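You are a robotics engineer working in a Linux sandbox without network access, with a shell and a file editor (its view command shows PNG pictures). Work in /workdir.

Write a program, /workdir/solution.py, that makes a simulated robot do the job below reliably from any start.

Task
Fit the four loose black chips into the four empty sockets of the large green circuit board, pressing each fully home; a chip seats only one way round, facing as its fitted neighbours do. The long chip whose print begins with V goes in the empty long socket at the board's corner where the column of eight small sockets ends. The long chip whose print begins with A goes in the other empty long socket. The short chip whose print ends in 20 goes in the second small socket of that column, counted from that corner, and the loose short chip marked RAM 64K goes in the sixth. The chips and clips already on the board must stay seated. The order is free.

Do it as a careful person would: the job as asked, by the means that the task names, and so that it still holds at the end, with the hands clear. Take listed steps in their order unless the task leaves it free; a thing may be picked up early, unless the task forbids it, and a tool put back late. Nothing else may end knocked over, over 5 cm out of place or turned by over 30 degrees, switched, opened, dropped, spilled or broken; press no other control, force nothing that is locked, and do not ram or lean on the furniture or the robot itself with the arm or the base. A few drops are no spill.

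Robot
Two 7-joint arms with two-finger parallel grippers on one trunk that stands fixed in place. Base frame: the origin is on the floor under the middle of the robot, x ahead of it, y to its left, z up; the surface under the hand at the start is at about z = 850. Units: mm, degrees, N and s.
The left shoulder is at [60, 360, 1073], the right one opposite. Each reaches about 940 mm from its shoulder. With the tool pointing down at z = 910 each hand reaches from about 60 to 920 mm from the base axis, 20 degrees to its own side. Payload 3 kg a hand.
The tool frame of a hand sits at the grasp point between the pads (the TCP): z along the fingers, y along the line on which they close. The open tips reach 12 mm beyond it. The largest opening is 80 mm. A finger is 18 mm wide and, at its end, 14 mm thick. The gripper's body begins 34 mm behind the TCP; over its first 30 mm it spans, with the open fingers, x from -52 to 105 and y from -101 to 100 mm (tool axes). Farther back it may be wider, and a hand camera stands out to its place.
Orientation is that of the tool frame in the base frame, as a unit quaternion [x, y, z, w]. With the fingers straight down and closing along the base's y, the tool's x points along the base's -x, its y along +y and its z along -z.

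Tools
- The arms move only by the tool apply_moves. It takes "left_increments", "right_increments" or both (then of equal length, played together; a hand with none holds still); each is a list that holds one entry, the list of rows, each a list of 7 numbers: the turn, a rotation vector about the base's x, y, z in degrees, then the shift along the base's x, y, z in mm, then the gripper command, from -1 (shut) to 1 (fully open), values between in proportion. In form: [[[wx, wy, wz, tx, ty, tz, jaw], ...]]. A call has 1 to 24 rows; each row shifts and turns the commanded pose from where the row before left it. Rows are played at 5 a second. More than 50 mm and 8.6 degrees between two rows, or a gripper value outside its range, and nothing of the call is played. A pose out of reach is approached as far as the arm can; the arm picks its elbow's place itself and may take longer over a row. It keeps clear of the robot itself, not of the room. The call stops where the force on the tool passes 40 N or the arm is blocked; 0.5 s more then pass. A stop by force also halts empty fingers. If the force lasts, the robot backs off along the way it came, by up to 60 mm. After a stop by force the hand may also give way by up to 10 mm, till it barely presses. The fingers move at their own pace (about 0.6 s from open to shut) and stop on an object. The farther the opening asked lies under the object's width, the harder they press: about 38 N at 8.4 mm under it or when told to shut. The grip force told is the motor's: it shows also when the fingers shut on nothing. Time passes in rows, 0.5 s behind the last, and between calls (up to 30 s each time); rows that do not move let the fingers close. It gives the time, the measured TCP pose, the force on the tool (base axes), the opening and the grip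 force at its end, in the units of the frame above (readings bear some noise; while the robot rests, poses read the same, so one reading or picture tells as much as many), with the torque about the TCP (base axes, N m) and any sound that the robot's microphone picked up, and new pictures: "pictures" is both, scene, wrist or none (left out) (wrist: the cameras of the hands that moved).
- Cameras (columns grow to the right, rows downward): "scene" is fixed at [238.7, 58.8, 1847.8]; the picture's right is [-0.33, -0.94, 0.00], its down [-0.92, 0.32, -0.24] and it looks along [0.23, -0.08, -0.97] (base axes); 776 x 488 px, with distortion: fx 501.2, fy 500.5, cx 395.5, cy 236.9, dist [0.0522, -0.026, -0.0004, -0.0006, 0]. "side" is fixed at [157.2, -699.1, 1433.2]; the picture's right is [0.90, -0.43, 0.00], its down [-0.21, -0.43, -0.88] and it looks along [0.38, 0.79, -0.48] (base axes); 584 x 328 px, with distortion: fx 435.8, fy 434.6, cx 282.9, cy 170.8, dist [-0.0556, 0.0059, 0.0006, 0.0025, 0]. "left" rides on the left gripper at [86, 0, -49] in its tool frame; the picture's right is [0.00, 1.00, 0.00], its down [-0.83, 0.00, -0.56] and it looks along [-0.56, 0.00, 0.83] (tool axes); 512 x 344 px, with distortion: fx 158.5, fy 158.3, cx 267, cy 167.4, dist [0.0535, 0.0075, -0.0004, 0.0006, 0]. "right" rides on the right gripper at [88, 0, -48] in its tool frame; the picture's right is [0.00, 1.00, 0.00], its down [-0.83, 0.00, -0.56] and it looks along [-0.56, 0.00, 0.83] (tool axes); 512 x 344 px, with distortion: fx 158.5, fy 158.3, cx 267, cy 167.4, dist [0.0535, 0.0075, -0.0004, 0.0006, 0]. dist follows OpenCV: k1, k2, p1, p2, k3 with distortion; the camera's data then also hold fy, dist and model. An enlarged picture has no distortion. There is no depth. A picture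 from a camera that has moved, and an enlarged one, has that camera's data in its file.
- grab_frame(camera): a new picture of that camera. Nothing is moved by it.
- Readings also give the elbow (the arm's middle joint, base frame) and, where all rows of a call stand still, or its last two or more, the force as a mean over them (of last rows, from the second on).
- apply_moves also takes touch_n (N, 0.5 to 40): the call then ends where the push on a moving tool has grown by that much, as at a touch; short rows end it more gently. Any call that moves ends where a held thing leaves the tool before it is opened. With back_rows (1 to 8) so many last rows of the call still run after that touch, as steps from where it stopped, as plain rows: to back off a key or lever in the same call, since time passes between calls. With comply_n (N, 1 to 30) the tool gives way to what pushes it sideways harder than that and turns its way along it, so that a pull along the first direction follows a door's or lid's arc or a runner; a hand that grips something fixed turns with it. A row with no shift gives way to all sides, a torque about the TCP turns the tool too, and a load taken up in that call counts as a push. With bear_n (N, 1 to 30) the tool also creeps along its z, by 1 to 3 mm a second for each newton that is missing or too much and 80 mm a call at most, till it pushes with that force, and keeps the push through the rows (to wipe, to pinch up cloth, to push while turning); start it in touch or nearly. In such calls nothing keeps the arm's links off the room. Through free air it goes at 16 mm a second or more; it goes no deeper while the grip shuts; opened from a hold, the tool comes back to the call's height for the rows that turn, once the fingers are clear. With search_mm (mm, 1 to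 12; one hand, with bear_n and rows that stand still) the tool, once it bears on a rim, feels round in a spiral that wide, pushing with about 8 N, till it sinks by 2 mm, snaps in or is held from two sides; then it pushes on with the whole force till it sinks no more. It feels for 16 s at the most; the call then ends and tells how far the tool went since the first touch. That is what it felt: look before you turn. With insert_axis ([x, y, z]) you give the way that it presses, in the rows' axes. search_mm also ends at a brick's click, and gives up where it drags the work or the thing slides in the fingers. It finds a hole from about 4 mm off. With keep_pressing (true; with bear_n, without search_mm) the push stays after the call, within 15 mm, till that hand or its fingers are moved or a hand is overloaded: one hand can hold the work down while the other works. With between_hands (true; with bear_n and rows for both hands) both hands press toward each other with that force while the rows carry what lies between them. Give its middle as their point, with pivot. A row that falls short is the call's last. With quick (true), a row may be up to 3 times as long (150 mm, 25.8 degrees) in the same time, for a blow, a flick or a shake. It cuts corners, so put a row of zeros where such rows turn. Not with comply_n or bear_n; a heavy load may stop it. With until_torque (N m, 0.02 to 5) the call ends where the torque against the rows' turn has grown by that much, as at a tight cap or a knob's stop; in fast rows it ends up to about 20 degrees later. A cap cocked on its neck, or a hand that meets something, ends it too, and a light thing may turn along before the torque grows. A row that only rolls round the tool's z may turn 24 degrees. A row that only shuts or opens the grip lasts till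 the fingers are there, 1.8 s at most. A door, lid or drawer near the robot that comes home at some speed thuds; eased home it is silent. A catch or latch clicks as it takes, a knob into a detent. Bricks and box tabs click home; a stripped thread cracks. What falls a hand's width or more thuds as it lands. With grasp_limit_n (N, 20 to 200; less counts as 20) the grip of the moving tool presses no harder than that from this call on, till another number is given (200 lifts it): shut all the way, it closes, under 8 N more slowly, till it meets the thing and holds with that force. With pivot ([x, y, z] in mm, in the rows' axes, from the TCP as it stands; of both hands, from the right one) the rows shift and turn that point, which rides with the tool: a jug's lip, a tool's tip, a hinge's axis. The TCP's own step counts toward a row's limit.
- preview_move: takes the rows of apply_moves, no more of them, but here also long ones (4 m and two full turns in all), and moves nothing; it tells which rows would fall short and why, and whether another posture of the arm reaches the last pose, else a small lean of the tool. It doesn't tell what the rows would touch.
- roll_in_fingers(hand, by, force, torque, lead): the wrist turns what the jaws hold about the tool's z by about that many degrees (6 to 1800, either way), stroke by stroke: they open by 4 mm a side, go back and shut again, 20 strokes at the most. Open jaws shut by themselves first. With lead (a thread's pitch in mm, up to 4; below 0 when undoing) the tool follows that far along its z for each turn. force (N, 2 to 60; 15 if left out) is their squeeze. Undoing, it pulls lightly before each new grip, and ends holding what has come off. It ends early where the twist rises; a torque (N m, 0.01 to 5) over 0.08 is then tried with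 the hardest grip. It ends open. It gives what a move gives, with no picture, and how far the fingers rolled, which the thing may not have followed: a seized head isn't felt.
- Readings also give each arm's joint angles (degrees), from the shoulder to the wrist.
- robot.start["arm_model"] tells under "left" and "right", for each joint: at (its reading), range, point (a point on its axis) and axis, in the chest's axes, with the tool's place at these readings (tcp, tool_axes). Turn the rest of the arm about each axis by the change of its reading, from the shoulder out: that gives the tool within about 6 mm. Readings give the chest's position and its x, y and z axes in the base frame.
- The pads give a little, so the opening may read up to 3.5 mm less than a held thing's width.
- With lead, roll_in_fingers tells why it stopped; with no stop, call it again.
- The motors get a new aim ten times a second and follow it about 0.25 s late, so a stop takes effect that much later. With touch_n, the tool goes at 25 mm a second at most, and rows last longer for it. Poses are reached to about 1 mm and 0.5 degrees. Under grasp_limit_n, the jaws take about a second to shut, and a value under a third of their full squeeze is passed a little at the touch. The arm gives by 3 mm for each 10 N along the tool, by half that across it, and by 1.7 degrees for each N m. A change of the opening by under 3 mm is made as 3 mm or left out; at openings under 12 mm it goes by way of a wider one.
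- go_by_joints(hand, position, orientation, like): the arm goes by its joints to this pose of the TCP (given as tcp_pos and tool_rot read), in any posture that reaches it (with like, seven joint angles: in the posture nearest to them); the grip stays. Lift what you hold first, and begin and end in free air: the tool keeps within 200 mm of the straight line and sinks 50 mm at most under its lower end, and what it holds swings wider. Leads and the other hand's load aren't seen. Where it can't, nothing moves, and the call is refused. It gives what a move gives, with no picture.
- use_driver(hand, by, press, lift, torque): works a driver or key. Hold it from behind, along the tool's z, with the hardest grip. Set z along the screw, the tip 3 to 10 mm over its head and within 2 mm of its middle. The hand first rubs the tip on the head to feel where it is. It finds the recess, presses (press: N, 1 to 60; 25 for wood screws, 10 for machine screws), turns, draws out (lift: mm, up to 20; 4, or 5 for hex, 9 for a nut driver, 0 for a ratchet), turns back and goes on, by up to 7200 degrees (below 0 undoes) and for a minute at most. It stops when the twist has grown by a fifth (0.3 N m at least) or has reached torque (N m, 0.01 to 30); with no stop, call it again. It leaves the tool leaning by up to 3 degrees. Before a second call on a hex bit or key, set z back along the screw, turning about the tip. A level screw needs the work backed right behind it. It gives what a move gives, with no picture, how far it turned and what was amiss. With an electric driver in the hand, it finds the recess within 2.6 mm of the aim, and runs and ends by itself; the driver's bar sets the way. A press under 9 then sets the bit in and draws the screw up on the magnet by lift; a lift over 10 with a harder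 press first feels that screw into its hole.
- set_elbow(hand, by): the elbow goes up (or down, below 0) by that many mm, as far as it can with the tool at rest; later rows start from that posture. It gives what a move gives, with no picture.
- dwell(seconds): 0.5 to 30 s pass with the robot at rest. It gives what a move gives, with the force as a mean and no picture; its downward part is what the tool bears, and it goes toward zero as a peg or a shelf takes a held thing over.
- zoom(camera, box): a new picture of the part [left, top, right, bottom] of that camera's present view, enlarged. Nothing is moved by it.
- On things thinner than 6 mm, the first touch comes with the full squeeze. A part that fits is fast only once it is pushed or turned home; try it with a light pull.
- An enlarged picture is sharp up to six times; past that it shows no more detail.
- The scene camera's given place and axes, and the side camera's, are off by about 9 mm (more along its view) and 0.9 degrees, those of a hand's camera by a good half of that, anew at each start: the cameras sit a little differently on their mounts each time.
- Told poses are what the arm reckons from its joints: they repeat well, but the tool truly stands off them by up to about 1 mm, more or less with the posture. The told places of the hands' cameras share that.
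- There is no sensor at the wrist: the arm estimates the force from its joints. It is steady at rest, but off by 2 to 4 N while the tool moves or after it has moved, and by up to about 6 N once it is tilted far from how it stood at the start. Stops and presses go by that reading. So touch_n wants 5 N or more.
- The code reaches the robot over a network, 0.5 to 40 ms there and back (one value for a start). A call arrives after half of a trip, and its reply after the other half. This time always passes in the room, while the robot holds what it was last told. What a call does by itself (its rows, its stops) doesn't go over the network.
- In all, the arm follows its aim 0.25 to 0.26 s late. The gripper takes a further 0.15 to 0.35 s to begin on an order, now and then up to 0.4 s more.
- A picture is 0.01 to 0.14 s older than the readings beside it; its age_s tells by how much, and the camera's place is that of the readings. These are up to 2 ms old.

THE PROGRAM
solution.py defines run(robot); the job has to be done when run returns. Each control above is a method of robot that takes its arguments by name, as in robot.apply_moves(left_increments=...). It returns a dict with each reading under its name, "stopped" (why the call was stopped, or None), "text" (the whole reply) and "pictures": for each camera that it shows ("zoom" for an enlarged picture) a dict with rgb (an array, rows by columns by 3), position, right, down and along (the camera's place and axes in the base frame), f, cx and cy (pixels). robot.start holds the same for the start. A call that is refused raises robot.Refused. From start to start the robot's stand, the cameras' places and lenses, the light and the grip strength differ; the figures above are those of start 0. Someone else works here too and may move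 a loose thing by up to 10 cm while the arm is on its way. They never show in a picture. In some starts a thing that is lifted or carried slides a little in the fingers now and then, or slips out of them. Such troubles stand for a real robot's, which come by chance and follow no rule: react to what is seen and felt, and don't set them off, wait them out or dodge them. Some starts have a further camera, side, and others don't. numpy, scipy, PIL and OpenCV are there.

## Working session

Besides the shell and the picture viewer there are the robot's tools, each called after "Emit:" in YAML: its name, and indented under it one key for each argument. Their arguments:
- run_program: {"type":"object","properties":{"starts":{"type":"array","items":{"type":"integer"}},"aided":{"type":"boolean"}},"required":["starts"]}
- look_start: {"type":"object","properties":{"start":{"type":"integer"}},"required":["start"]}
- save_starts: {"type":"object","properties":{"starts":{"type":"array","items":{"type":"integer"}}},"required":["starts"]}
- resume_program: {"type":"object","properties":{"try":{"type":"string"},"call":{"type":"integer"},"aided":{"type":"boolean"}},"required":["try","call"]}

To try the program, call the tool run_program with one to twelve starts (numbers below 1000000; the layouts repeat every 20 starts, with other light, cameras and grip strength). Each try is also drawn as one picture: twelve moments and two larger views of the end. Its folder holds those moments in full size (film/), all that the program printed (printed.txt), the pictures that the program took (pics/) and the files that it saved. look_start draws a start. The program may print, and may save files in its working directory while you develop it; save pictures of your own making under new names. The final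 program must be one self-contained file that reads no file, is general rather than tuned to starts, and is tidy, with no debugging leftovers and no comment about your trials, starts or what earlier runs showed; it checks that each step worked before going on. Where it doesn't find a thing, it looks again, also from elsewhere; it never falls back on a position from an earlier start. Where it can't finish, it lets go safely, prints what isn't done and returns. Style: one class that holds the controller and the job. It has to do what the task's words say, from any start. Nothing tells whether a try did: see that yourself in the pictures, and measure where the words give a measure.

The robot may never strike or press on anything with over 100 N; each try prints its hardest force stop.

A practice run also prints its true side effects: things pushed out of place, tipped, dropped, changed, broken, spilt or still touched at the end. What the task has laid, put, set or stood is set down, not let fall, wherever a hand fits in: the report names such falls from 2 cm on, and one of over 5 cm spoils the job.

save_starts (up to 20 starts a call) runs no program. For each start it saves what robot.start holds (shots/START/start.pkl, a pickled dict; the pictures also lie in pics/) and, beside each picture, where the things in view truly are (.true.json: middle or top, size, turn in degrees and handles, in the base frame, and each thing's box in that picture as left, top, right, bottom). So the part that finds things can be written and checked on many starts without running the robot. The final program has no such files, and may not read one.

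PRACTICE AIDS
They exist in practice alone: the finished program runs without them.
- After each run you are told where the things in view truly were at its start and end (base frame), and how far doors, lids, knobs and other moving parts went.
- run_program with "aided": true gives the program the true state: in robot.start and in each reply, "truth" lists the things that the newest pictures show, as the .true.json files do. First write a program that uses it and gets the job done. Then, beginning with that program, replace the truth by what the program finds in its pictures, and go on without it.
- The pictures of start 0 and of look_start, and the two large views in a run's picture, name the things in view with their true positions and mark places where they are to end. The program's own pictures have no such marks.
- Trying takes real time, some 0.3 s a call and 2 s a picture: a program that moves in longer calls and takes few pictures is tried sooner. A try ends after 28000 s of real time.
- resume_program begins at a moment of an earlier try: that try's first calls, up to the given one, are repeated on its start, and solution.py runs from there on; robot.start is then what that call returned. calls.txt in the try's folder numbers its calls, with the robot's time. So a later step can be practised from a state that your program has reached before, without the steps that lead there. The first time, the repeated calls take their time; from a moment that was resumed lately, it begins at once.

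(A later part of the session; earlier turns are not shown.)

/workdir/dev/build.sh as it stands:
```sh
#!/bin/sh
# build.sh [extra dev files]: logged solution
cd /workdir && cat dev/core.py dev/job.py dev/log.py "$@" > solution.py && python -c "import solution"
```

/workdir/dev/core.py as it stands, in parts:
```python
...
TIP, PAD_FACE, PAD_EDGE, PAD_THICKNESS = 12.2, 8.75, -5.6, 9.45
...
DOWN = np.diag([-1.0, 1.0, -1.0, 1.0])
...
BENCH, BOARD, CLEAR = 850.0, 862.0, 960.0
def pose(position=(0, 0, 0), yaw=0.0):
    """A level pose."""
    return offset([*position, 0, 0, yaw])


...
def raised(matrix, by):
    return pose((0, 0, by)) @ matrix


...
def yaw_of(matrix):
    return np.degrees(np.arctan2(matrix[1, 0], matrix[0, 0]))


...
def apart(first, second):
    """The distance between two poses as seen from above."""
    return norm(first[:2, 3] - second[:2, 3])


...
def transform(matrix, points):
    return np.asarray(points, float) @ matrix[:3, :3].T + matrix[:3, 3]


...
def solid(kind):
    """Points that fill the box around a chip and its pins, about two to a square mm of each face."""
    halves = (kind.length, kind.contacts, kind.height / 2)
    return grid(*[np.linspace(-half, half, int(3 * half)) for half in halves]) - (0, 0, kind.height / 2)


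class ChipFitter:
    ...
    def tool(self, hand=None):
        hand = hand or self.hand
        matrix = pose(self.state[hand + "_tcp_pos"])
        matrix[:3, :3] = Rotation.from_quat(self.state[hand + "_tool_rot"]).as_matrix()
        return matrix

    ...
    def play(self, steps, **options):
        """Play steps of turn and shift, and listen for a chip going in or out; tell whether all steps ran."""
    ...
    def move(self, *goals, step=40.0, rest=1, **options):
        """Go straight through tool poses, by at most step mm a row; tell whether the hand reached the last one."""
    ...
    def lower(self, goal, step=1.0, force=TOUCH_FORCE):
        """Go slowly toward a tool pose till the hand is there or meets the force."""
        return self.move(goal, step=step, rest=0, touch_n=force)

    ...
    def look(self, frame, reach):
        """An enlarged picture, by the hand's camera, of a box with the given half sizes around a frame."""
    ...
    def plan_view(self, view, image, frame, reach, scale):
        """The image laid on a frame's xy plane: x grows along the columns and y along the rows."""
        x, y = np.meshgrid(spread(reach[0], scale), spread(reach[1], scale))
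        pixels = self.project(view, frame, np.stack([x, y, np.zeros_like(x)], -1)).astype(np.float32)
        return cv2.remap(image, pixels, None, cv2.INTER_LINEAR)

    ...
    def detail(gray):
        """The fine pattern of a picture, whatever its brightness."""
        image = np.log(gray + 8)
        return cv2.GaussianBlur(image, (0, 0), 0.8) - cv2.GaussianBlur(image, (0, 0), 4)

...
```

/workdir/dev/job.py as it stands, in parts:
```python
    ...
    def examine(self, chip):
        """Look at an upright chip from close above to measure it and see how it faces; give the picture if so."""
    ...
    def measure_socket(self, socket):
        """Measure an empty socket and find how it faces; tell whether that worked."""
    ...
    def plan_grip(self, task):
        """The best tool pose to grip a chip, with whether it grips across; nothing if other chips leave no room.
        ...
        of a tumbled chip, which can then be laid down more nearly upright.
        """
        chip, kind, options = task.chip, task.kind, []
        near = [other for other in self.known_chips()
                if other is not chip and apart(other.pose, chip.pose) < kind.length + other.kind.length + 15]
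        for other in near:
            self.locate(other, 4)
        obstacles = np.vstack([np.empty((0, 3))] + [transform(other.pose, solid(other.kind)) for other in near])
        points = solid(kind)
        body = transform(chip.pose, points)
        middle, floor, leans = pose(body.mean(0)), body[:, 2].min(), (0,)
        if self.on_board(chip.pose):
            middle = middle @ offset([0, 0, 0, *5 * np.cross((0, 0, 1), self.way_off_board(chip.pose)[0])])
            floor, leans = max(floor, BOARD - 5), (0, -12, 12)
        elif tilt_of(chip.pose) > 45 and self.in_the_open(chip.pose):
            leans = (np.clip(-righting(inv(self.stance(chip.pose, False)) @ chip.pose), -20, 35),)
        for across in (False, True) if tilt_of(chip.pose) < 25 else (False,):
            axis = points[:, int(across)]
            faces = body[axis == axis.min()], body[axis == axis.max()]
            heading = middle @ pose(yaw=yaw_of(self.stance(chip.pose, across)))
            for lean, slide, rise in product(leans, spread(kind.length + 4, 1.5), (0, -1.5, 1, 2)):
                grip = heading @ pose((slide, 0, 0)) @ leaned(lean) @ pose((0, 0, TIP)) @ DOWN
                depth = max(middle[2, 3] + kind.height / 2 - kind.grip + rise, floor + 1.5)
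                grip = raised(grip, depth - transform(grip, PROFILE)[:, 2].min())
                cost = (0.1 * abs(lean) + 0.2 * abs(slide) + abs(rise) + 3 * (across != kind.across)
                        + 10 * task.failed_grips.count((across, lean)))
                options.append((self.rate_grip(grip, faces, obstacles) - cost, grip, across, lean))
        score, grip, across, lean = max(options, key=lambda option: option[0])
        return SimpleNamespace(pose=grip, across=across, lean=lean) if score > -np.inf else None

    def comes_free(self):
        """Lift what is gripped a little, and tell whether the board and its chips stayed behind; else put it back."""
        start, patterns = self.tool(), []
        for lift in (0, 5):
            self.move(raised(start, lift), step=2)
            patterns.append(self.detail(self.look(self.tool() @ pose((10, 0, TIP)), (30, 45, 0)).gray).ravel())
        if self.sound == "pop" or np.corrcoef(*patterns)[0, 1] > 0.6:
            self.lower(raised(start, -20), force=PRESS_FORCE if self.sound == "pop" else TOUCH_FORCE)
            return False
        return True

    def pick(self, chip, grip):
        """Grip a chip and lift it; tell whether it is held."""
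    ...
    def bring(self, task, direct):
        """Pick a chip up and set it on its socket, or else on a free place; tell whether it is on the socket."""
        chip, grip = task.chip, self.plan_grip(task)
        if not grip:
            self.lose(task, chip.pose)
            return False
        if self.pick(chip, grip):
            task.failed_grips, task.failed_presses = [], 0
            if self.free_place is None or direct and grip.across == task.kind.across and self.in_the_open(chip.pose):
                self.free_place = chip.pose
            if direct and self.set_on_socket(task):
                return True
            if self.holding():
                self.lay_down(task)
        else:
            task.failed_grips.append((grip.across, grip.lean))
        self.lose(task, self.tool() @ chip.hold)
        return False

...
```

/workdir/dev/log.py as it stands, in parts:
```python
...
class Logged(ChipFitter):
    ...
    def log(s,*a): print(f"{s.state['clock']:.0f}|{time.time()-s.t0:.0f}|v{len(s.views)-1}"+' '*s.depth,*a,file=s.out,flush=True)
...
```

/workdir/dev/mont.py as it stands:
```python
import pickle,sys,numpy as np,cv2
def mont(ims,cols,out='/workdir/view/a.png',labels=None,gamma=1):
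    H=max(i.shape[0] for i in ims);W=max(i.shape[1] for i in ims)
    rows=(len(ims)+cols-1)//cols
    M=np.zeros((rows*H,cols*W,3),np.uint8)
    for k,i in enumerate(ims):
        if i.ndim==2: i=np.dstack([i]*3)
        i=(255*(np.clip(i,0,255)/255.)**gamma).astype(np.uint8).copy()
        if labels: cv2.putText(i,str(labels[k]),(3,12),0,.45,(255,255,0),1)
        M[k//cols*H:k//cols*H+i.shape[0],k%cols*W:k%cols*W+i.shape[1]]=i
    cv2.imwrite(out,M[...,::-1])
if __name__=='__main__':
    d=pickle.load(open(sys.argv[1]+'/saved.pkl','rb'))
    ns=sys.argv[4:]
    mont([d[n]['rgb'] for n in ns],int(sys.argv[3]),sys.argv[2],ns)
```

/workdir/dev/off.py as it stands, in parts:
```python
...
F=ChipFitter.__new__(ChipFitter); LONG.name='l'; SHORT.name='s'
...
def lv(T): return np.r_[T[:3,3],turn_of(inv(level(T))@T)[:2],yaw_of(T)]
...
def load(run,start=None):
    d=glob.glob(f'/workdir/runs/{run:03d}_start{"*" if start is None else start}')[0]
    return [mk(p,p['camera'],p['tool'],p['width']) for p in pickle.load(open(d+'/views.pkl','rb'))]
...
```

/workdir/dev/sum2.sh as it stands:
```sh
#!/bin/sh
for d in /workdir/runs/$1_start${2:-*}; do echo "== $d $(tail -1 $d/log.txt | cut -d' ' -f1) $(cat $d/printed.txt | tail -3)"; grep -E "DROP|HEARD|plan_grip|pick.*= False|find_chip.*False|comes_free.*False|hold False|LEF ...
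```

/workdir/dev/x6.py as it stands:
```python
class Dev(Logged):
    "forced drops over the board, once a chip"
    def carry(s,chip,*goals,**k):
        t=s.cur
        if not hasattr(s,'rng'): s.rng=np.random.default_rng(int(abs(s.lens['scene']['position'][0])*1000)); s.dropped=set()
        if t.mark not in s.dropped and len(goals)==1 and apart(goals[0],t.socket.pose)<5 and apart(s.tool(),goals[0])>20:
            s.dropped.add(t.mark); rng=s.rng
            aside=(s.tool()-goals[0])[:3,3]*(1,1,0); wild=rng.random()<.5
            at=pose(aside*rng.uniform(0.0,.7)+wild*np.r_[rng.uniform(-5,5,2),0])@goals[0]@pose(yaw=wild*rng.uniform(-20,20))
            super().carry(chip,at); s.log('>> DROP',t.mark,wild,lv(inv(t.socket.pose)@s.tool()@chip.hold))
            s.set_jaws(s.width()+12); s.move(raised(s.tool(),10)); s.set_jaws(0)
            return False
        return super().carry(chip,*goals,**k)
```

View /workdir/view/a.png

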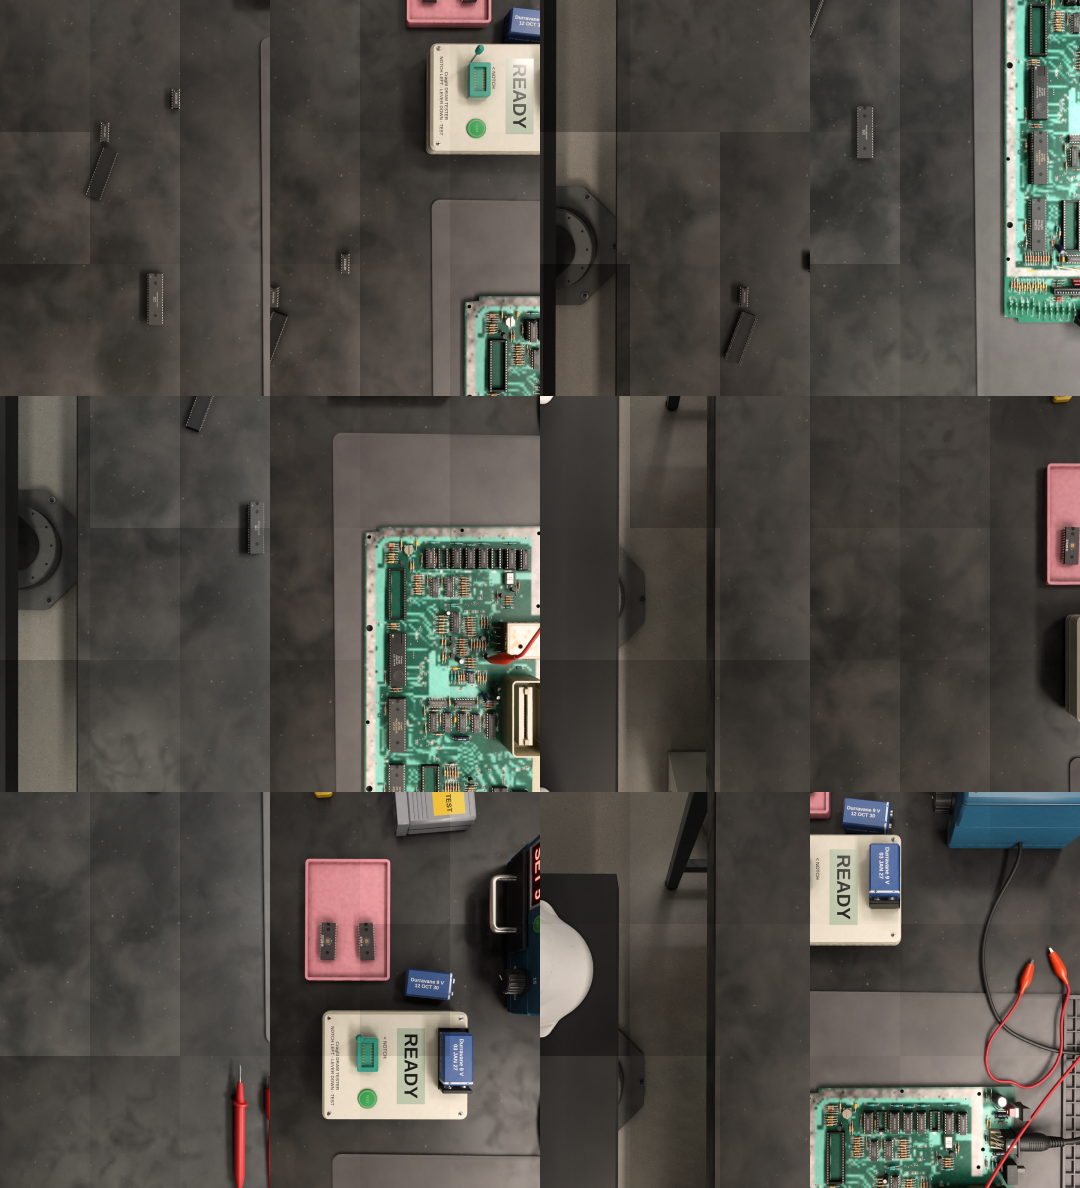

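Emit:
run_program:
  starts: [7,8,3]
  aided: true

```text
start 7: the program ran to its end; ended at 544 s after 390 calls; force stops 0; side effects: none; picture: runs/018_start7/film.png
truly, at the start (base frame, mm): circuit board middle [643.0, -116.0, 865.0], turned -90.0 degrees; block battery middle [620.0, 269.0, 888.0], turned -90.0 degrees; black banana plug middle [588.0, -445.0, 855.0], turned 82.0 degrees; red banana plug middle [516.0, -445.0, 855.0], turned 63.0 degrees; eraser start key middle [682.0, 384.0, 909.0], slid to -0.0 (shut 0.0, open 2.0); brass wool tip cleaner middle [645.0, -472.0, 864.0], turned -90.0 degrees; test key middle [542.0, 230.0, 878.0], slid to -0.0 (shut 0.0, open 2.0); processor chip middle [572.0, -126.0, 861.0], turned -90.0 degrees; black test probe middle [556.0, -466.0, 856.0], turned -90.0 degrees; eraser timer dial middle [674.0, 338.0, 884.0], turned to 0.0 degrees (shut 0.0, open 270.0); memory chip tester middle [568.0, 260.0, 872.0], turned -90.0 degrees; reading glasses middle [744.0, -395.0, 858.0], turned -102.0 degrees; block battery middle [602.0, 336.0, 858.0], turned -6.0 degrees; red test probe middle [484.0, -466.0, 856.0], turned -90.0 degrees; windowed chip middle [541.0, 378.0, 859.0], turned -87.0 degrees; ultraviolet eraser middle [741.0, 384.0, 889.0], turned -90.0 degrees
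truly, at the end (base frame, mm): circuit board middle [644.0, -117.0, 865.0], turned -90.0 degrees; windowed chip middle [503.0, 378.0, 859.0], turned -92.0 degrees; red test probe middle [484.0, -466.0, 856.0], turned -90.0 degrees; red banana plug middle [516.0, -445.0, 855.0], turned 63.0 degrees; chip tray middle [522.0, 400.0, 854.0], turned -90.0 degrees; windowed chip middle [541.0, 378.0, 859.0], turned -87.0 degrees; black test probe middle [556.0, -466.0, 856.0], turned -90.0 degrees; black banana plug middle [588.0, -445.0, 855.0], turned 82.0 degrees; flux brush middle [492.0, 600.0, 860.0], turned -86.0 degrees; block battery middle [602.0, 336.0, 858.0], turned -6.0 degrees; eraser start key middle [682.0, 384.0, 909.0], slid to -0.0 (shut 0.0, open 2.0); test key middle [542.0, 230.0, 878.0], slid to -0.0 (shut 0.0, open 2.0); cartridge middle [609.0, 523.0, 860.0], turned -85.0 degrees; memory chip tester middle [568.0, 260.0, 872.0], turned -90.0 degrees; block battery middle [620.0, 269.0, 888.0], turned -90.0 degrees; brass wool tip cleaner middle [645.0, -472.0, 864.0], turned -90.0 degrees
truly, parts that move: eraser start key slides from 0 (shut) to 2 (open) mm: -0 at the start, -0 to -0 on the way, -0 at the end; test key slides from 0 (shut) to 2 (open) mm: -0 at the start, -0 to -0 on the way, -0 at the end; eraser timer dial turns from 0 (shut) to 270 (open) degrees: 0 at the start, 0 to 0 on the way, 0 at the end; channel switch slides from 0 (shut) to 4 (open) mm: 0 at the start, 0 to 0 on the way, 0 at the end; colour trimmer turns from 0 (shut) to 240 (open) degrees: 40 at the start, 40 to 40 on the way, 40 at the end; board power switch turns from 0 (shut) to 22 (open) degrees: -0 at the start, -0 to -0 on the way, -0 at the end

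start 8: the program ran to its end; ended at 604 s after 394 calls; force stops 0; side effects: none; picture: runs/018_start8/film.png
truly, at the start (base frame, mm): circuit board middle [693.0, -116.0, 865.0], turned -90.0 degrees; test key middle [592.0, 230.0, 878.0], slid to -0.0 (shut 0.0, open 2.0); spare memory chip middle [470.0, 100.0, 853.0], turned -90.0 degrees; memory chip tester middle [618.0, 260.0, 872.0], turned -90.0 degrees; U11 memory chip middle [400.0, 60.0, 853.0], turned -90.0 degrees; colour trimmer middle [633.0, 44.0, 860.0], turned to 40.0 degrees (shut 0.0, open 240.0); block battery middle [670.0, 269.0, 888.0], turned -90.0 degrees; video chip middle [450.0, 0.0, 854.0], turned -90.0 degrees; processor chip middle [622.0, -126.0, 861.0], turned -90.0 degrees; U16 memory chip middle [654.0, 36.0, 861.0], turned -90.0 degrees; U14 memory chip middle [679.0, 36.0, 861.0], turned -90.0 degrees; display chip middle [622.0, -63.0, 861.0], turned -90.0 degrees; sound chip middle [450.0, -100.0, 854.0], turned -90.0 degrees; U13 memory chip middle [692.0, 36.0, 861.0], turned -90.0 degrees; U12 memory chip middle [705.0, 36.0, 861.0], turned -90.0 degrees; red crocodile clip middle [712.0, -58.0, 886.0], turned -90.0 degrees
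truly, at the end (base frame, mm): circuit board middle [695.0, -117.0, 865.0], turned -90.0 degrees; red test probe middle [534.0, -466.0, 856.0], turned -90.0 degrees; windowed chip middle [553.0, 378.0, 859.0], turned -92.0 degrees; red banana plug middle [566.0, -445.0, 855.0], turned 63.0 degrees; chip tray middle [572.0, 400.0, 854.0], turned -90.0 degrees; windowed chip middle [591.0, 378.0, 859.0], turned -87.0 degrees; black test probe middle [606.0, -466.0, 856.0], turned -90.0 degrees; flux brush middle [542.0, 600.0, 860.0], turned -86.0 degrees; black banana plug middle [638.0, -445.0, 855.0], turned 82.0 degrees; test key middle [592.0, 230.0, 878.0], slid to -0.0 (shut 0.0, open 2.0); block battery middle [652.0, 336.0, 858.0], turned -6.0 degrees; memory chip tester middle [618.0, 260.0, 872.0], turned -90.0 degrees; cartridge middle [659.0, 523.0, 860.0], turned -85.0 degrees; block battery middle [670.0, 269.0, 888.0], turned -90.0 degrees; eraser start key middle [732.0, 384.0, 909.0], slid to -0.0 (shut 0.0, open 2.0); brass wool tip cleaner middle [695.0, -472.0, 864.0], turned -90.0 degrees
truly, parts that move: test key slides from 0 (shut) to 2 (open) mm: -0 at the start, -0 to -0 on the way, -0 at the end; colour trimmer turns from 0 (shut) to 240 (open) degrees: 40 at the start, 40 to 40 on the way, 40 at the end; eraser start key slides from 0 (shut) to 2 (open) mm: -0 at the start, -0 to -0 on the way, -0 at the end; eraser timer dial turns from 0 (shut) to 270 (open) degrees: 0 at the start, 0 to 0 on the way, 0 at the end; tester socket lever turns from 0 (shut) to 85 (open) degrees: 0 at the start, 0 to 0 on the way, 0 at the end; channel switch slides from 0 (shut) to 4 (open) mm: 0 at the start, 0 to 0 on the way, 0 at the end; board power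 switch turns from 0 (shut) to 22 (open) degrees: -0 at the start, -0 to -0 on the way, -0 at the end

start 3: the program ran to its end; ended at 535 s after 388 calls; force stops 0; side effects: none; picture: runs/018_start3/film.png
truly, at the start (base frame, mm): circuit board middle [693.0, -66.0, 865.0], turned -90.0 degrees; tester socket lever middle [585.0, 339.0, 901.0], turned to 0.0 degrees (shut 0.0, open 85.0); test key middle [592.0, 280.0, 878.0], slid to -0.0 (shut 0.0, open 2.0); spare memory chip middle [470.0, 150.0, 853.0], turned -90.0 degrees; memory chip tester middle [618.0, 310.0, 872.0], turned -90.0 degrees; U11 memory chip middle [400.0, 110.0, 853.0], turned -90.0 degrees; block battery middle [670.0, 319.0, 888.0], turned -90.0 degrees; processor chip middle [622.0, -76.0, 861.0], turned -90.0 degrees; video chip middle [450.0, 50.0, 854.0], turned -90.0 degrees; windowed chip middle [553.0, 428.0, 859.0], turned -92.0 degrees; red crocodile clip middle [712.0, -8.0, 886.0], turned -90.0 degrees; colour trimmer middle [633.0, 94.0, 860.0], turned to 40.0 degrees (shut 0.0, open 240.0); windowed chip middle [591.0, 428.0, 859.0], turned -87.0 degrees; block battery middle [652.0, 386.0, 858.0], turned -6.0 degrees; U16 memory chip middle [654.0, 86.0, 861.0], turned -90.0 degrees; display chip middle [622.0, -13.0, 861.0], turned -90.0 degrees
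truly, at the end (base frame, mm): circuit board middle [694.0, -67.0, 865.0], turned -90.0 degrees; tester socket lever middle [585.0, 339.0, 901.0], turned to 0.0 degrees (shut 0.0, open 85.0); red test probe middle [534.0, -416.0, 856.0], turned -90.0 degrees; windowed chip middle [553.0, 428.0, 859.0], turned -92.0 degrees; red banana plug middle [566.0, -395.0, 855.0], turned 63.0 degrees; chip tray middle [572.0, 450.0, 854.0], turned -90.0 degrees; windowed chip middle [591.0, 428.0, 859.0], turned -87.0 degrees; black test probe middle [606.0, -416.0, 856.0], turned -90.0 degrees; test key middle [592.0, 280.0, 878.0], slid to -0.0 (shut 0.0, open 2.0); memory chip tester middle [618.0, 310.0, 872.0], turned -90.0 degrees; black banana plug middle [638.0, -395.0, 855.0], turned 82.0 degrees; block battery middle [652.0, 386.0, 858.0], turned -6.0 degrees; block battery middle [670.0, 319.0, 888.0], turned -90.0 degrees; flux brush middle [542.0, 650.0, 860.0], turned -86.0 degrees; battery cell middle [495.0, -650.0, 857.0], turned -82.0 degrees; brass wool tip cleaner middle [695.0, -422.0, 864.0], turned -90.0 degrees
truly, parts that move: tester socket lever turns from 0 (shut) to 85 (open) degrees: 0 at the start, 0 to 0 on the way, 0 at the end; test key slides from 0 (shut) to 2 (open) mm: -0 at the start, -0 to -0 on the way, -0 at the end; colour trimmer turns from 0 (shut) to 240 (open) degrees: 40 at the start, 40 to 40 on the way, 40 at the end; eraser timer dial turns from 0 (shut) to 270 (open) degrees: 0 at the start, 0 to 0 on the way, 0 at the end; eraser start key slides from 0 (shut) to 2 (open) mm: -0 at the start, -0 to -0 on the way, -0 at the end; channel switch slides from 0 (shut) to 4 (open) mm: 0 at the start, 0 to 0 on the way, 0 at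 the end; board power switch turns from 0 (shut) to 22 (open) degrees: -0 at the start, -0 to -0 on the way, -0 at the end
```

```bash
cd /workdir; cat > dev/sum3.sh <<'E'
sh /workdir/dev/sum2.sh $1 $2 | grep -v lay_down | sed -E "s/\('\[[-0-9.]+ [-0-9.]+ ([-0-9.]+) [-0-9.]+ [-0-9.]+ ([-0-9.]+)\]',/z\1 y\2/; s/plan_grip/G/; s/play.*THE HELD.*/LEFT/; /CORR/!s/\.[0-9]//g"
E
sh dev/sum3.sh 018
```

```text
== /workdir/runs/018_start3 535|906|v94 
45|v14 G L[450 50 857 -0 0 89] tilt 1 z865 y-90 True, 0)
60|v15 >> DROP V [418 37 857 -0 0 24]
69|v16 pick L[450 50 857 0 0 89] = False
90|v20 G L[418 37 857 0 -0 24] tilt 0 z864 y-65 False, 0)
125|v26 G L[417 38 857 -0 0 90] tilt 1 z865 y-89 True, 0)
153|v31 HEARD snap
164|v35 G S[469 150 856 -0 1 89] tilt 1 z865 y-0 False, 0)
173|v36 LEFT
185|v37 pick S[470 150 856 -0 -0 90] = False
201|v41 G S[513 133 857 0 0 33] tilt 1 z865 y33 True, 0)
234|v47 G S[418 37 856 0 0 64] tilt 0 z865 y-25 False, 0)
260|v52 HEARD snap
274|v56 G S[400 110 857 -0 0 89] tilt 0 z865 y-0 False, 0)
286|v57 >> DROP 64K [435 137 856 -0 0 66]
298|v58 pick S[400 110 857 -0 0 89] = False
313|v62 G S[435 138 856 -0 0 66] tilt 1 z865 y-113 True, 0)
346|v68 G S[418 37 856 -0 0 89] tilt 1 z865 y-0 False, 0)
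373|v73 HEARD snap
393|v77 G L[450 -50 858 -0 0 90] tilt 1 z866 y90 True, 0)
409|v78 >> DROP A [470 -58 857 -0 -0 -65]
422|v79 pick L[450 -49 857 -0 0 89] = False
449|v83 G L[470 -58 858 0 -0 -65] tilt 1 z866 y24 False, 0)
501|v89 G L[418 37 858 -0 0 65] tilt 1 z866 y65 True, 0)
526|v94 HEARD snap
== /workdir/runs/018_start7 544|920|v94 
45|v14 G L[400 0 858 -0 -0 89] tilt 0 z865 y-90 True, 0)
59|v15 >> DROP V [332 -61 857 0 0 25]
73|v16 pick L[400 -0 857 0 0 89] = False
94|v20 G L[332 -62 858 -0 -0 24] tilt 0 z865 y-65 False, 0)
131|v26 G L[333 -61 857 0 0 90] tilt 0 z865 y-90 True, 0)
160|v31 HEARD snap
172|v35 G S[420 100 857 -0 0 89] tilt 1 z866 y-0 False, 0)
185|v36 >> DROP 20 [436 86 857 -0 0 24]
194|v37 pick S[420 99 857 -0 0 90] = False
212|v41 G S[436 86 857 0 -0 23] tilt 0 z866 y23 True, 0)
249|v47 G S[333 -61 857 0 -0 65] tilt 0 z866 y-25 False, 0)
276|v52 HEARD snap
289|v56 G S[349 60 857 0 -0 89] tilt 1 z866 y-0 False, 0)
301|v57 >> DROP 64K [366 69 857 -0 0 89]
313|v58 pick S[350 60 857 -0 0 90] = False
328|v62 G S[366 69 857 -0 1 88] tilt 1 z866 y-91 True, 0)
364|v68 G S[333 -61 857 0 0 89] tilt 0 z866 y-0 False, 0)
391|v73 HEARD snap
410|v77 G L[400 -100 857 -0 -0 90] tilt 0 z865 y90 True, 0)
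424|v78 >> DROP A [388 -90 857 0 -0 137]
433|v79 pick L[400 -99 857 0 -0 90] = False
464|v83 G L[388 -91 857 -0 -0 137] tilt 1 z865 y47 False, 0)
510|v89 G L[334 -62 857 -0 -0 89] tilt 1 z865 y89 True, 0)
535|v94 HEARD snap
== /workdir/runs/018_start8 604|1015|v96 
52|v14 G L[449 0 857 -0 0 90] tilt 0 z865 y-90 True, 0)
65|v15 >> DROP V [417 -12 857 0 0 50]
75|v16 pick L[449 -0 857 0 0 90] = False
96|v20 G L[418 -11 858 -0 0 50] tilt 0 z865 y-39 False, 0)
133|v26 G L[418 -11 858 -0 -0 90] tilt 0 z865 y-89 True, 0)
158|v31 HEARD snap
174|v35 G S[469 99 857 0 0 89] tilt 1 z865 y-0 False, 0)
188|v36 >> DROP 20 [407 115 857 -0 -0 143]
202|v37 pick S[470 99 856 -0 -0 90] = False
224|v41 G S[407 115 857 -1 -0 142] tilt 1 z866 y-37 True, 0)
260|v47 G S[417 -12 857 0 0 89] tilt 1 z865 y-0 False, 0)
286|v52 HEARD snap
301|v56 G S[399 59 857 0 0 89] tilt 1 z865 y-0 False, 0)
317|v57 >> DROP 64K [405 96 857 0 0 -64]
330|v58 pick S[399 59 857 -0 0 89] = False
346|v62 G S[405 96 857 -0 -0 -64] tilt 1 z865 y-64 True, 0)
384|v68 G S[417 -12 857 0 -0 64] tilt 1 z865 y-25 False, 0)
412|v73 HEARD snap
433|v77 G L[450 -99 857 -0 -0 90] tilt 0 z864 y90 True, 0)
446|v78 >> DROP A [480 -193 857 0 -0 114]
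459|v79 pick L[450 -99 857 0 -0 90] = False
520|v85 G L[479 -192 856 -0 -0 115] tilt 1 z864 y25 False, 0)
569|v91 G L[417 -12 856 0 -0 90] tilt 0 z864 y90 True, 0)
595|v96 HEARD snap
```

```bash
cd /workdir; python - <<'E'
def rep(a,b):
    global s
    assert s.count(a)==1,(a,s.count(a)); s=s.replace(a,b)
p='dev/job.py'; s=open(p).read()
rep('''        points = solid(kind)
''','''        failed = [(grip.across, grip.lean) for grip in task.failed_grips if apart(grip.chip, chip.pose) < 6]
        points = solid(kind)
''')
rep("10 * task.failed_grips.count(","10 * failed.count(")
rep("SimpleNamespace(pose=grip, across=across, lean=lean)","SimpleNamespace(pose=grip, across=across, lean=lean, chip=chip.pose)")
rep("task.failed_grips.append((grip.across, grip.lean))","task.failed_grips.append(grip)")
open(p,'w').write(s)
E
cat > /tmp/a.py <<'E'
exec(open('/workdir/dev/off.py').read())
for st in (0,1,2,9):
    vs=load(16,st)
    print(st,[round(np.corrcoef(*[F.detail(v.gray).ravel() for v in vs[i-1:i+1]])[0,1],2) for i in [int(l.split()[0].split('v')[1]) for l in open(f'runs/016_start{st}/log.txt') if 'comes_free' in l]])
E
python /tmp/a.py
cat > dev/x9.py <<'E'
class Dev(Logged):
    "try to pick fixed chips"
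    def work_on(s,t):
        s.cur=t
        if t.done: return
        t.done=True
        if t.mark=='64K': return
        s.measure_socket(t.socket); c=t.socket.neighbours[0]
        if t.mark=='20': c=min(t.socket.neighbours,key=lambda c:c.pose[0,3])
        s.examine(c); t.chip=c
        g=s.plan_grip(t); s.sound=None
        if g: s.pick(c,g)
        s.examine(c); s.log('>> DROP after',lv(c.pose)); t.chip=None
E
sh dev/build.sh dev/x9.py
```

```text
0 [np.float64(0.1), np.float64(0.11), np.float64(0.16), np.float64(0.06)]
1 [np.float64(0.17)]
2 [np.float64(0.28), np.float64(-0.0), np.float64(0.12), np.float64(0.19)]
9 [np.float64(0.16), np.float64(0.08), np.float64(0.13), np.float64(0.05)]
```

Emit:
run_program:
  starts: [2]
  aided: true

```text
start 2: the program ran to its end; ended at 93 s after 89 calls; force stops 0; side effects: none; picture: runs/019_start2/film.png
truly, at the start (base frame, mm): circuit board middle [693.0, -116.0, 865.0], turned -90.0 degrees; block battery middle [670.0, 269.0, 888.0], turned -90.0 degrees; tester socket lever middle [585.0, 289.0, 901.0], turned to 0.0 degrees (shut 0.0, open 85.0); test key middle [592.0, 230.0, 878.0], slid to -0.0 (shut 0.0, open 2.0); memory chip tester middle [618.0, 260.0, 872.0], turned -90.0 degrees; eraser timer dial middle [724.0, 338.0, 884.0], turned to 0.0 degrees (shut 0.0, open 270.0); eraser start key middle [732.0, 384.0, 909.0], slid to -0.0 (shut 0.0, open 2.0); block battery middle [652.0, 336.0, 858.0], turned -6.0 degrees; colour trimmer middle [633.0, 44.0, 860.0], turned to 40.0 degrees (shut 0.0, open 240.0); U16 memory chip middle [654.0, 36.0, 861.0], turned -90.0 degrees; U14 memory chip middle [679.0, 36.0, 861.0], turned -90.0 degrees; U13 memory chip middle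 [692.0, 36.0, 861.0], turned -90.0 degrees; processor chip middle [622.0, -126.0, 861.0], turned -90.0 degrees; U12 memory chip middle [705.0, 36.0, 861.0], turned -90.0 degrees; jumper clip middle [811.0, 178.0, 855.0], turned -90.0 degrees; U10 memory chip middle [732.0, 36.0, 861.0], turned -90.0 degrees
truly, at the end (base frame, mm): circuit board middle [702.0, -118.0, 865.0], turned -88.0 degrees; red test probe middle [534.0, -466.0, 856.0], turned -90.0 degrees; windowed chip middle [553.0, 378.0, 859.0], turned -92.0 degrees; red banana plug middle [566.0, -445.0, 855.0], turned 63.0 degrees; tester socket lever middle [585.0, 289.0, 901.0], turned to 0.0 degrees (shut 0.0, open 85.0); chip tray middle [572.0, 400.0, 854.0], turned -90.0 degrees; windowed chip middle [591.0, 378.0, 859.0], turned -87.0 degrees; black test probe middle [606.0, -466.0, 856.0], turned -90.0 degrees; flux brush middle [542.0, 600.0, 860.0], turned -86.0 degrees; black banana plug middle [638.0, -445.0, 855.0], turned 82.0 degrees; test key middle [592.0, 230.0, 878.0], slid to -0.0 (shut 0.0, open 2.0); block battery middle [652.0, 336.0, 858.0], turned -6.0 degrees; memory chip tester middle [618.0, 260.0, 872.0], turned -90.0 degrees; cartridge middle [659.0, 523.0, 860.0], turned -85.0 degrees; block battery middle [670.0, 269.0, 888.0], turned -90.0 degrees; eraser start key middle [732.0, 384.0, 909.0], slid to -0.0 (shut 0.0, open 2.0)
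truly, parts that move: tester socket lever turns from 0 (shut) to 85 (open) degrees: 0 at the start, 0 to 0 on the way, 0 at the end; test key slides from 0 (shut) to 2 (open) mm: -0 at the start, -0 to -0 on the way, -0 at the end; eraser timer dial turns from 0 (shut) to 270 (open) degrees: 0 at the start, 0 to 0 on the way, 0 at the end; eraser start key slides from 0 (shut) to 2 (open) mm: -0 at the start, -0 to -0 on the way, -0 at the end; colour trimmer turns from 0 (shut) to 240 (open) degrees: 40 at the start, 40 to 40 on the way, 40 at the end; channel switch slides from 0 (shut) to 4 (open) mm: 0 at the start, 0 to 0 on the way, 0 at the end; board power switch turns from 0 (shut) to 22 (open) degrees: -0 at the start, -0 to -0 on the way, -0 at the end
```

```bash
cd /workdir; awk '/plan_grip/{f=1} / pick /{print; f=0} /DROP/{print} f' runs/019_start2/log.txt | sed -E 's/ +/ /g; s/\|[0-9]+\|/|/; s/F CHANGED BY AS MUCH AS WAS AS/T/' | cut -c1-140
```

```text
28|v10 plan_grip L[622.2 -63.0 866.2 0.2 0.6 89.8] tilt 1 ('[621.2 -63.0 873.7 5.0 0.0 -90.2]', True, 0.0)
30|v10 play l 7 [621.5 -63.6 888.3 4.9 0.2 -90.1] F [-1.3, -0.4, 0.0] w 23.1 
32|v10 play l 6 6 [620.6 -63.1 873.4 5.2 0.0 -90.1] F [-1.3, -1.8, -0.2] w 23.1 
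33|v10 play l 2 [620.9 -63.1 873.4 5.3 0.0 -90.1] F [-0.5, -1.6, 0.9] w 14.4 
34|v10 play l 2 [620.9 -63.1 873.4 5.3 0.0 -90.1] F [-0.7, -1.3, 0.9] w 14.4 
36|v11 play l 4 [620.5 -62.9 877.2 4.8 -0.1 -90.1] F [-0.2, -0.7, -3.9] w 14.4 
36|v12 CORR 0.44
37|v12 play l 4 [620.6 -63.1 887.3 4.9 -0.0 -89.9] F [-0.6, -1.0, -5.1] w 14.4 
37|v12 pick L[622.2 -63.0 866.2 0.2 0.6 89.8] = True
38|v13 >> DROP after [624.5 -64.6 866.8 -0.2 -0.9 90.5]
48|v18 plan_grip S[655.3 34.0 865.4 1.0 -0.1 90.4] tilt 1 ('[655.2 35.0 872.4 -5.0 0.0 0.4]', False, 0.0)
50|v18 play l 7 [655.1 36.1 886.8 -5.2 -0.1 0.1] F [-1.0, -0.8, 0.2] w 27.0 
52|v18 play l 6 6 [655.0 34.6 872.4 -5.2 0.0 0.6] F [-1.9, -0.6, -0.6] w 27.0 
53|v18 play l 2 [655.2 34.9 872.3 -4.8 0.4 0.6] F [-1.3, -0.1, 0.6] w 18.6 
54|v18 play l 2 [655.2 34.9 872.3 -4.9 0.4 0.6] F [-0.9, 0.0, 0.6] w 18.6 
56|v19 play l 4 [655.6 34.6 876.7 -4.8 0.5 0.6] F [-1.1, 0.5, -2.6] w 18.6 
58|v20 play l 25 6 [655.4 34.6 872.3 -4.9 0.4 0.6] F [-0.7, -0.4, -0.3] w 18.6 T 
58|v20 CORR 0.78
58|v20 let_go [-0.8 12.8 4.3 1.4 -0.3 -0.1]
59|v20 play l 2 [655.4 34.6 872.3 -4.9 0.4 0.6] F [-0.6, -0.4, -0.1] w 23.7 
61|v20 play l 3 [655.1 34.8 892.5 -4.9 0.4 0.6] F [-0.1, -0.6, 0.7] w 23.7 
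61|v20 pick S[655.3 34.0 865.4 1.0 -0.1 90.4] = False
62|v21 >> DROP after [655.7 33.5 865.6 1.2 0.1 90.3]
76|v26 plan_grip L[626.6 -194.9 862.4 -0.1 1.9 90.5] tilt 2 ('[625.5 -195.0 870.7 -5.0 0.1 90.5]', True, 0.0)
79|v26 play r 7 [625.5 -194.2 884.3 -4.9 0.1 90.7] F [0.3, -0.8, 0.1] w 24.0 
81|v26 play r 6 6 [625.5 -195.1 870.8 -4.9 0.1 90.7] F [1.2, 1.2, 0.4] w 24.0 
82|v26 play r 2 [625.6 -194.9 870.8 -4.9 0.1 90.4] F [1.6, 0.4, -0.3] w 15.0 
83|v26 play r 2 [625.6 -194.9 870.8 -4.9 0.1 90.4] F [1.6, 0.5, -0.3] w 15.0 
85|v27 play r 4 [625.1 -194.6 875.0 -4.9 0.1 90.2] F [0.8, -1.0, -2.3] w 15.0 
85|v28 CORR 0.43
86|v28 play r 4 [625.3 -195.3 887.9 -4.9 0.1 90.2] F [-1.4, 1.6, -0.1] w 0.0 THE HELD THING LEFT THE TOOL; 
86|v28 pick L[626.6 -194.9 862.4 -0.1 1.9 90.5] = False
89|v30 >> DROP after [626.6 -194.9 862.4 -0.1 1.9 90.5]
```

```bash
cd /workdir; cat > /tmp/a.py <<'E'
exec(open('/workdir/dev/off.py').read())
def test(a,b):
    floor=pose((*transform(a.tool,(10,0,TIP))[:2],BOARD-3),yaw_of(a.tool@DOWN))
    pats=[F.detail(F.plan_view(v,v.smooth,f,(25,40),.5)).ravel() for v,f in ((a,floor),(b,floor),(b,b.tool@inv(a.tool)@floor))]
    return np.corrcoef(pats)[0,1:]
for run,st,key in [(16,s,'comes_free') for s in (0,1,2,9)]+[(19,2,'CORR')]:
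    vs=load(run,st)
    print(run,st,*[test(*vs[i-1:i+1]) for i in [int(l.split()[0].split('v')[1]) for l in open(f'runs/{run:03d}_start{st}/log.txt') if key in l]])
E
python /tmp/a.py
```

```text
16 0 [0.69 0.36] [0.52 0.32] [0.57 0.25] [0.85 0.04]
16 1 [0.52 0.31]
16 2 [0.38 0.29] [0.59 0.14] [0.59 0.19] [0.73 0.54]
16 9 [0.24 0.34] [0.68 0.23] [0.69 0.29] [0.79 0.06]
19 2 [0.15 0.93] [-0.05  0.96] [0.2  0.82]
```

```bash
cd /workdir; python - <<'E'
p='dev/job.py'; s=open(p).read()
a=s.index('        start, patterns = self.tool(), []'); b=s.index('            self.lower(raised(start, -20)')
s=s[:a]+'''        start, reach = self.tool(), (25, 40, 0)
        floor = pose((*transform(start, (10, 0, TIP))[:2], BOARD - 3), yaw_of(start))
        before = self.look(floor, reach)
        self.move(raised(start, 5), step=2)
        after = self.look(floor, reach)
        patterns = [self.detail(self.plan_view(view, view.smooth, plane, reach, 0.5)).ravel()
                    for view, plane in ((before, floor), (after, floor), (after, after.tool @ inv(start) @ floor))]
        _, stayed, followed = np.corrcoef(patterns)[0]
        if self.sound == "pop" or followed > stayed + 0.35:
'''+s[b:]
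open(p,'w').write(s)
E
sh dev/build.sh dev/x6.py
```

```text
(no output)
```

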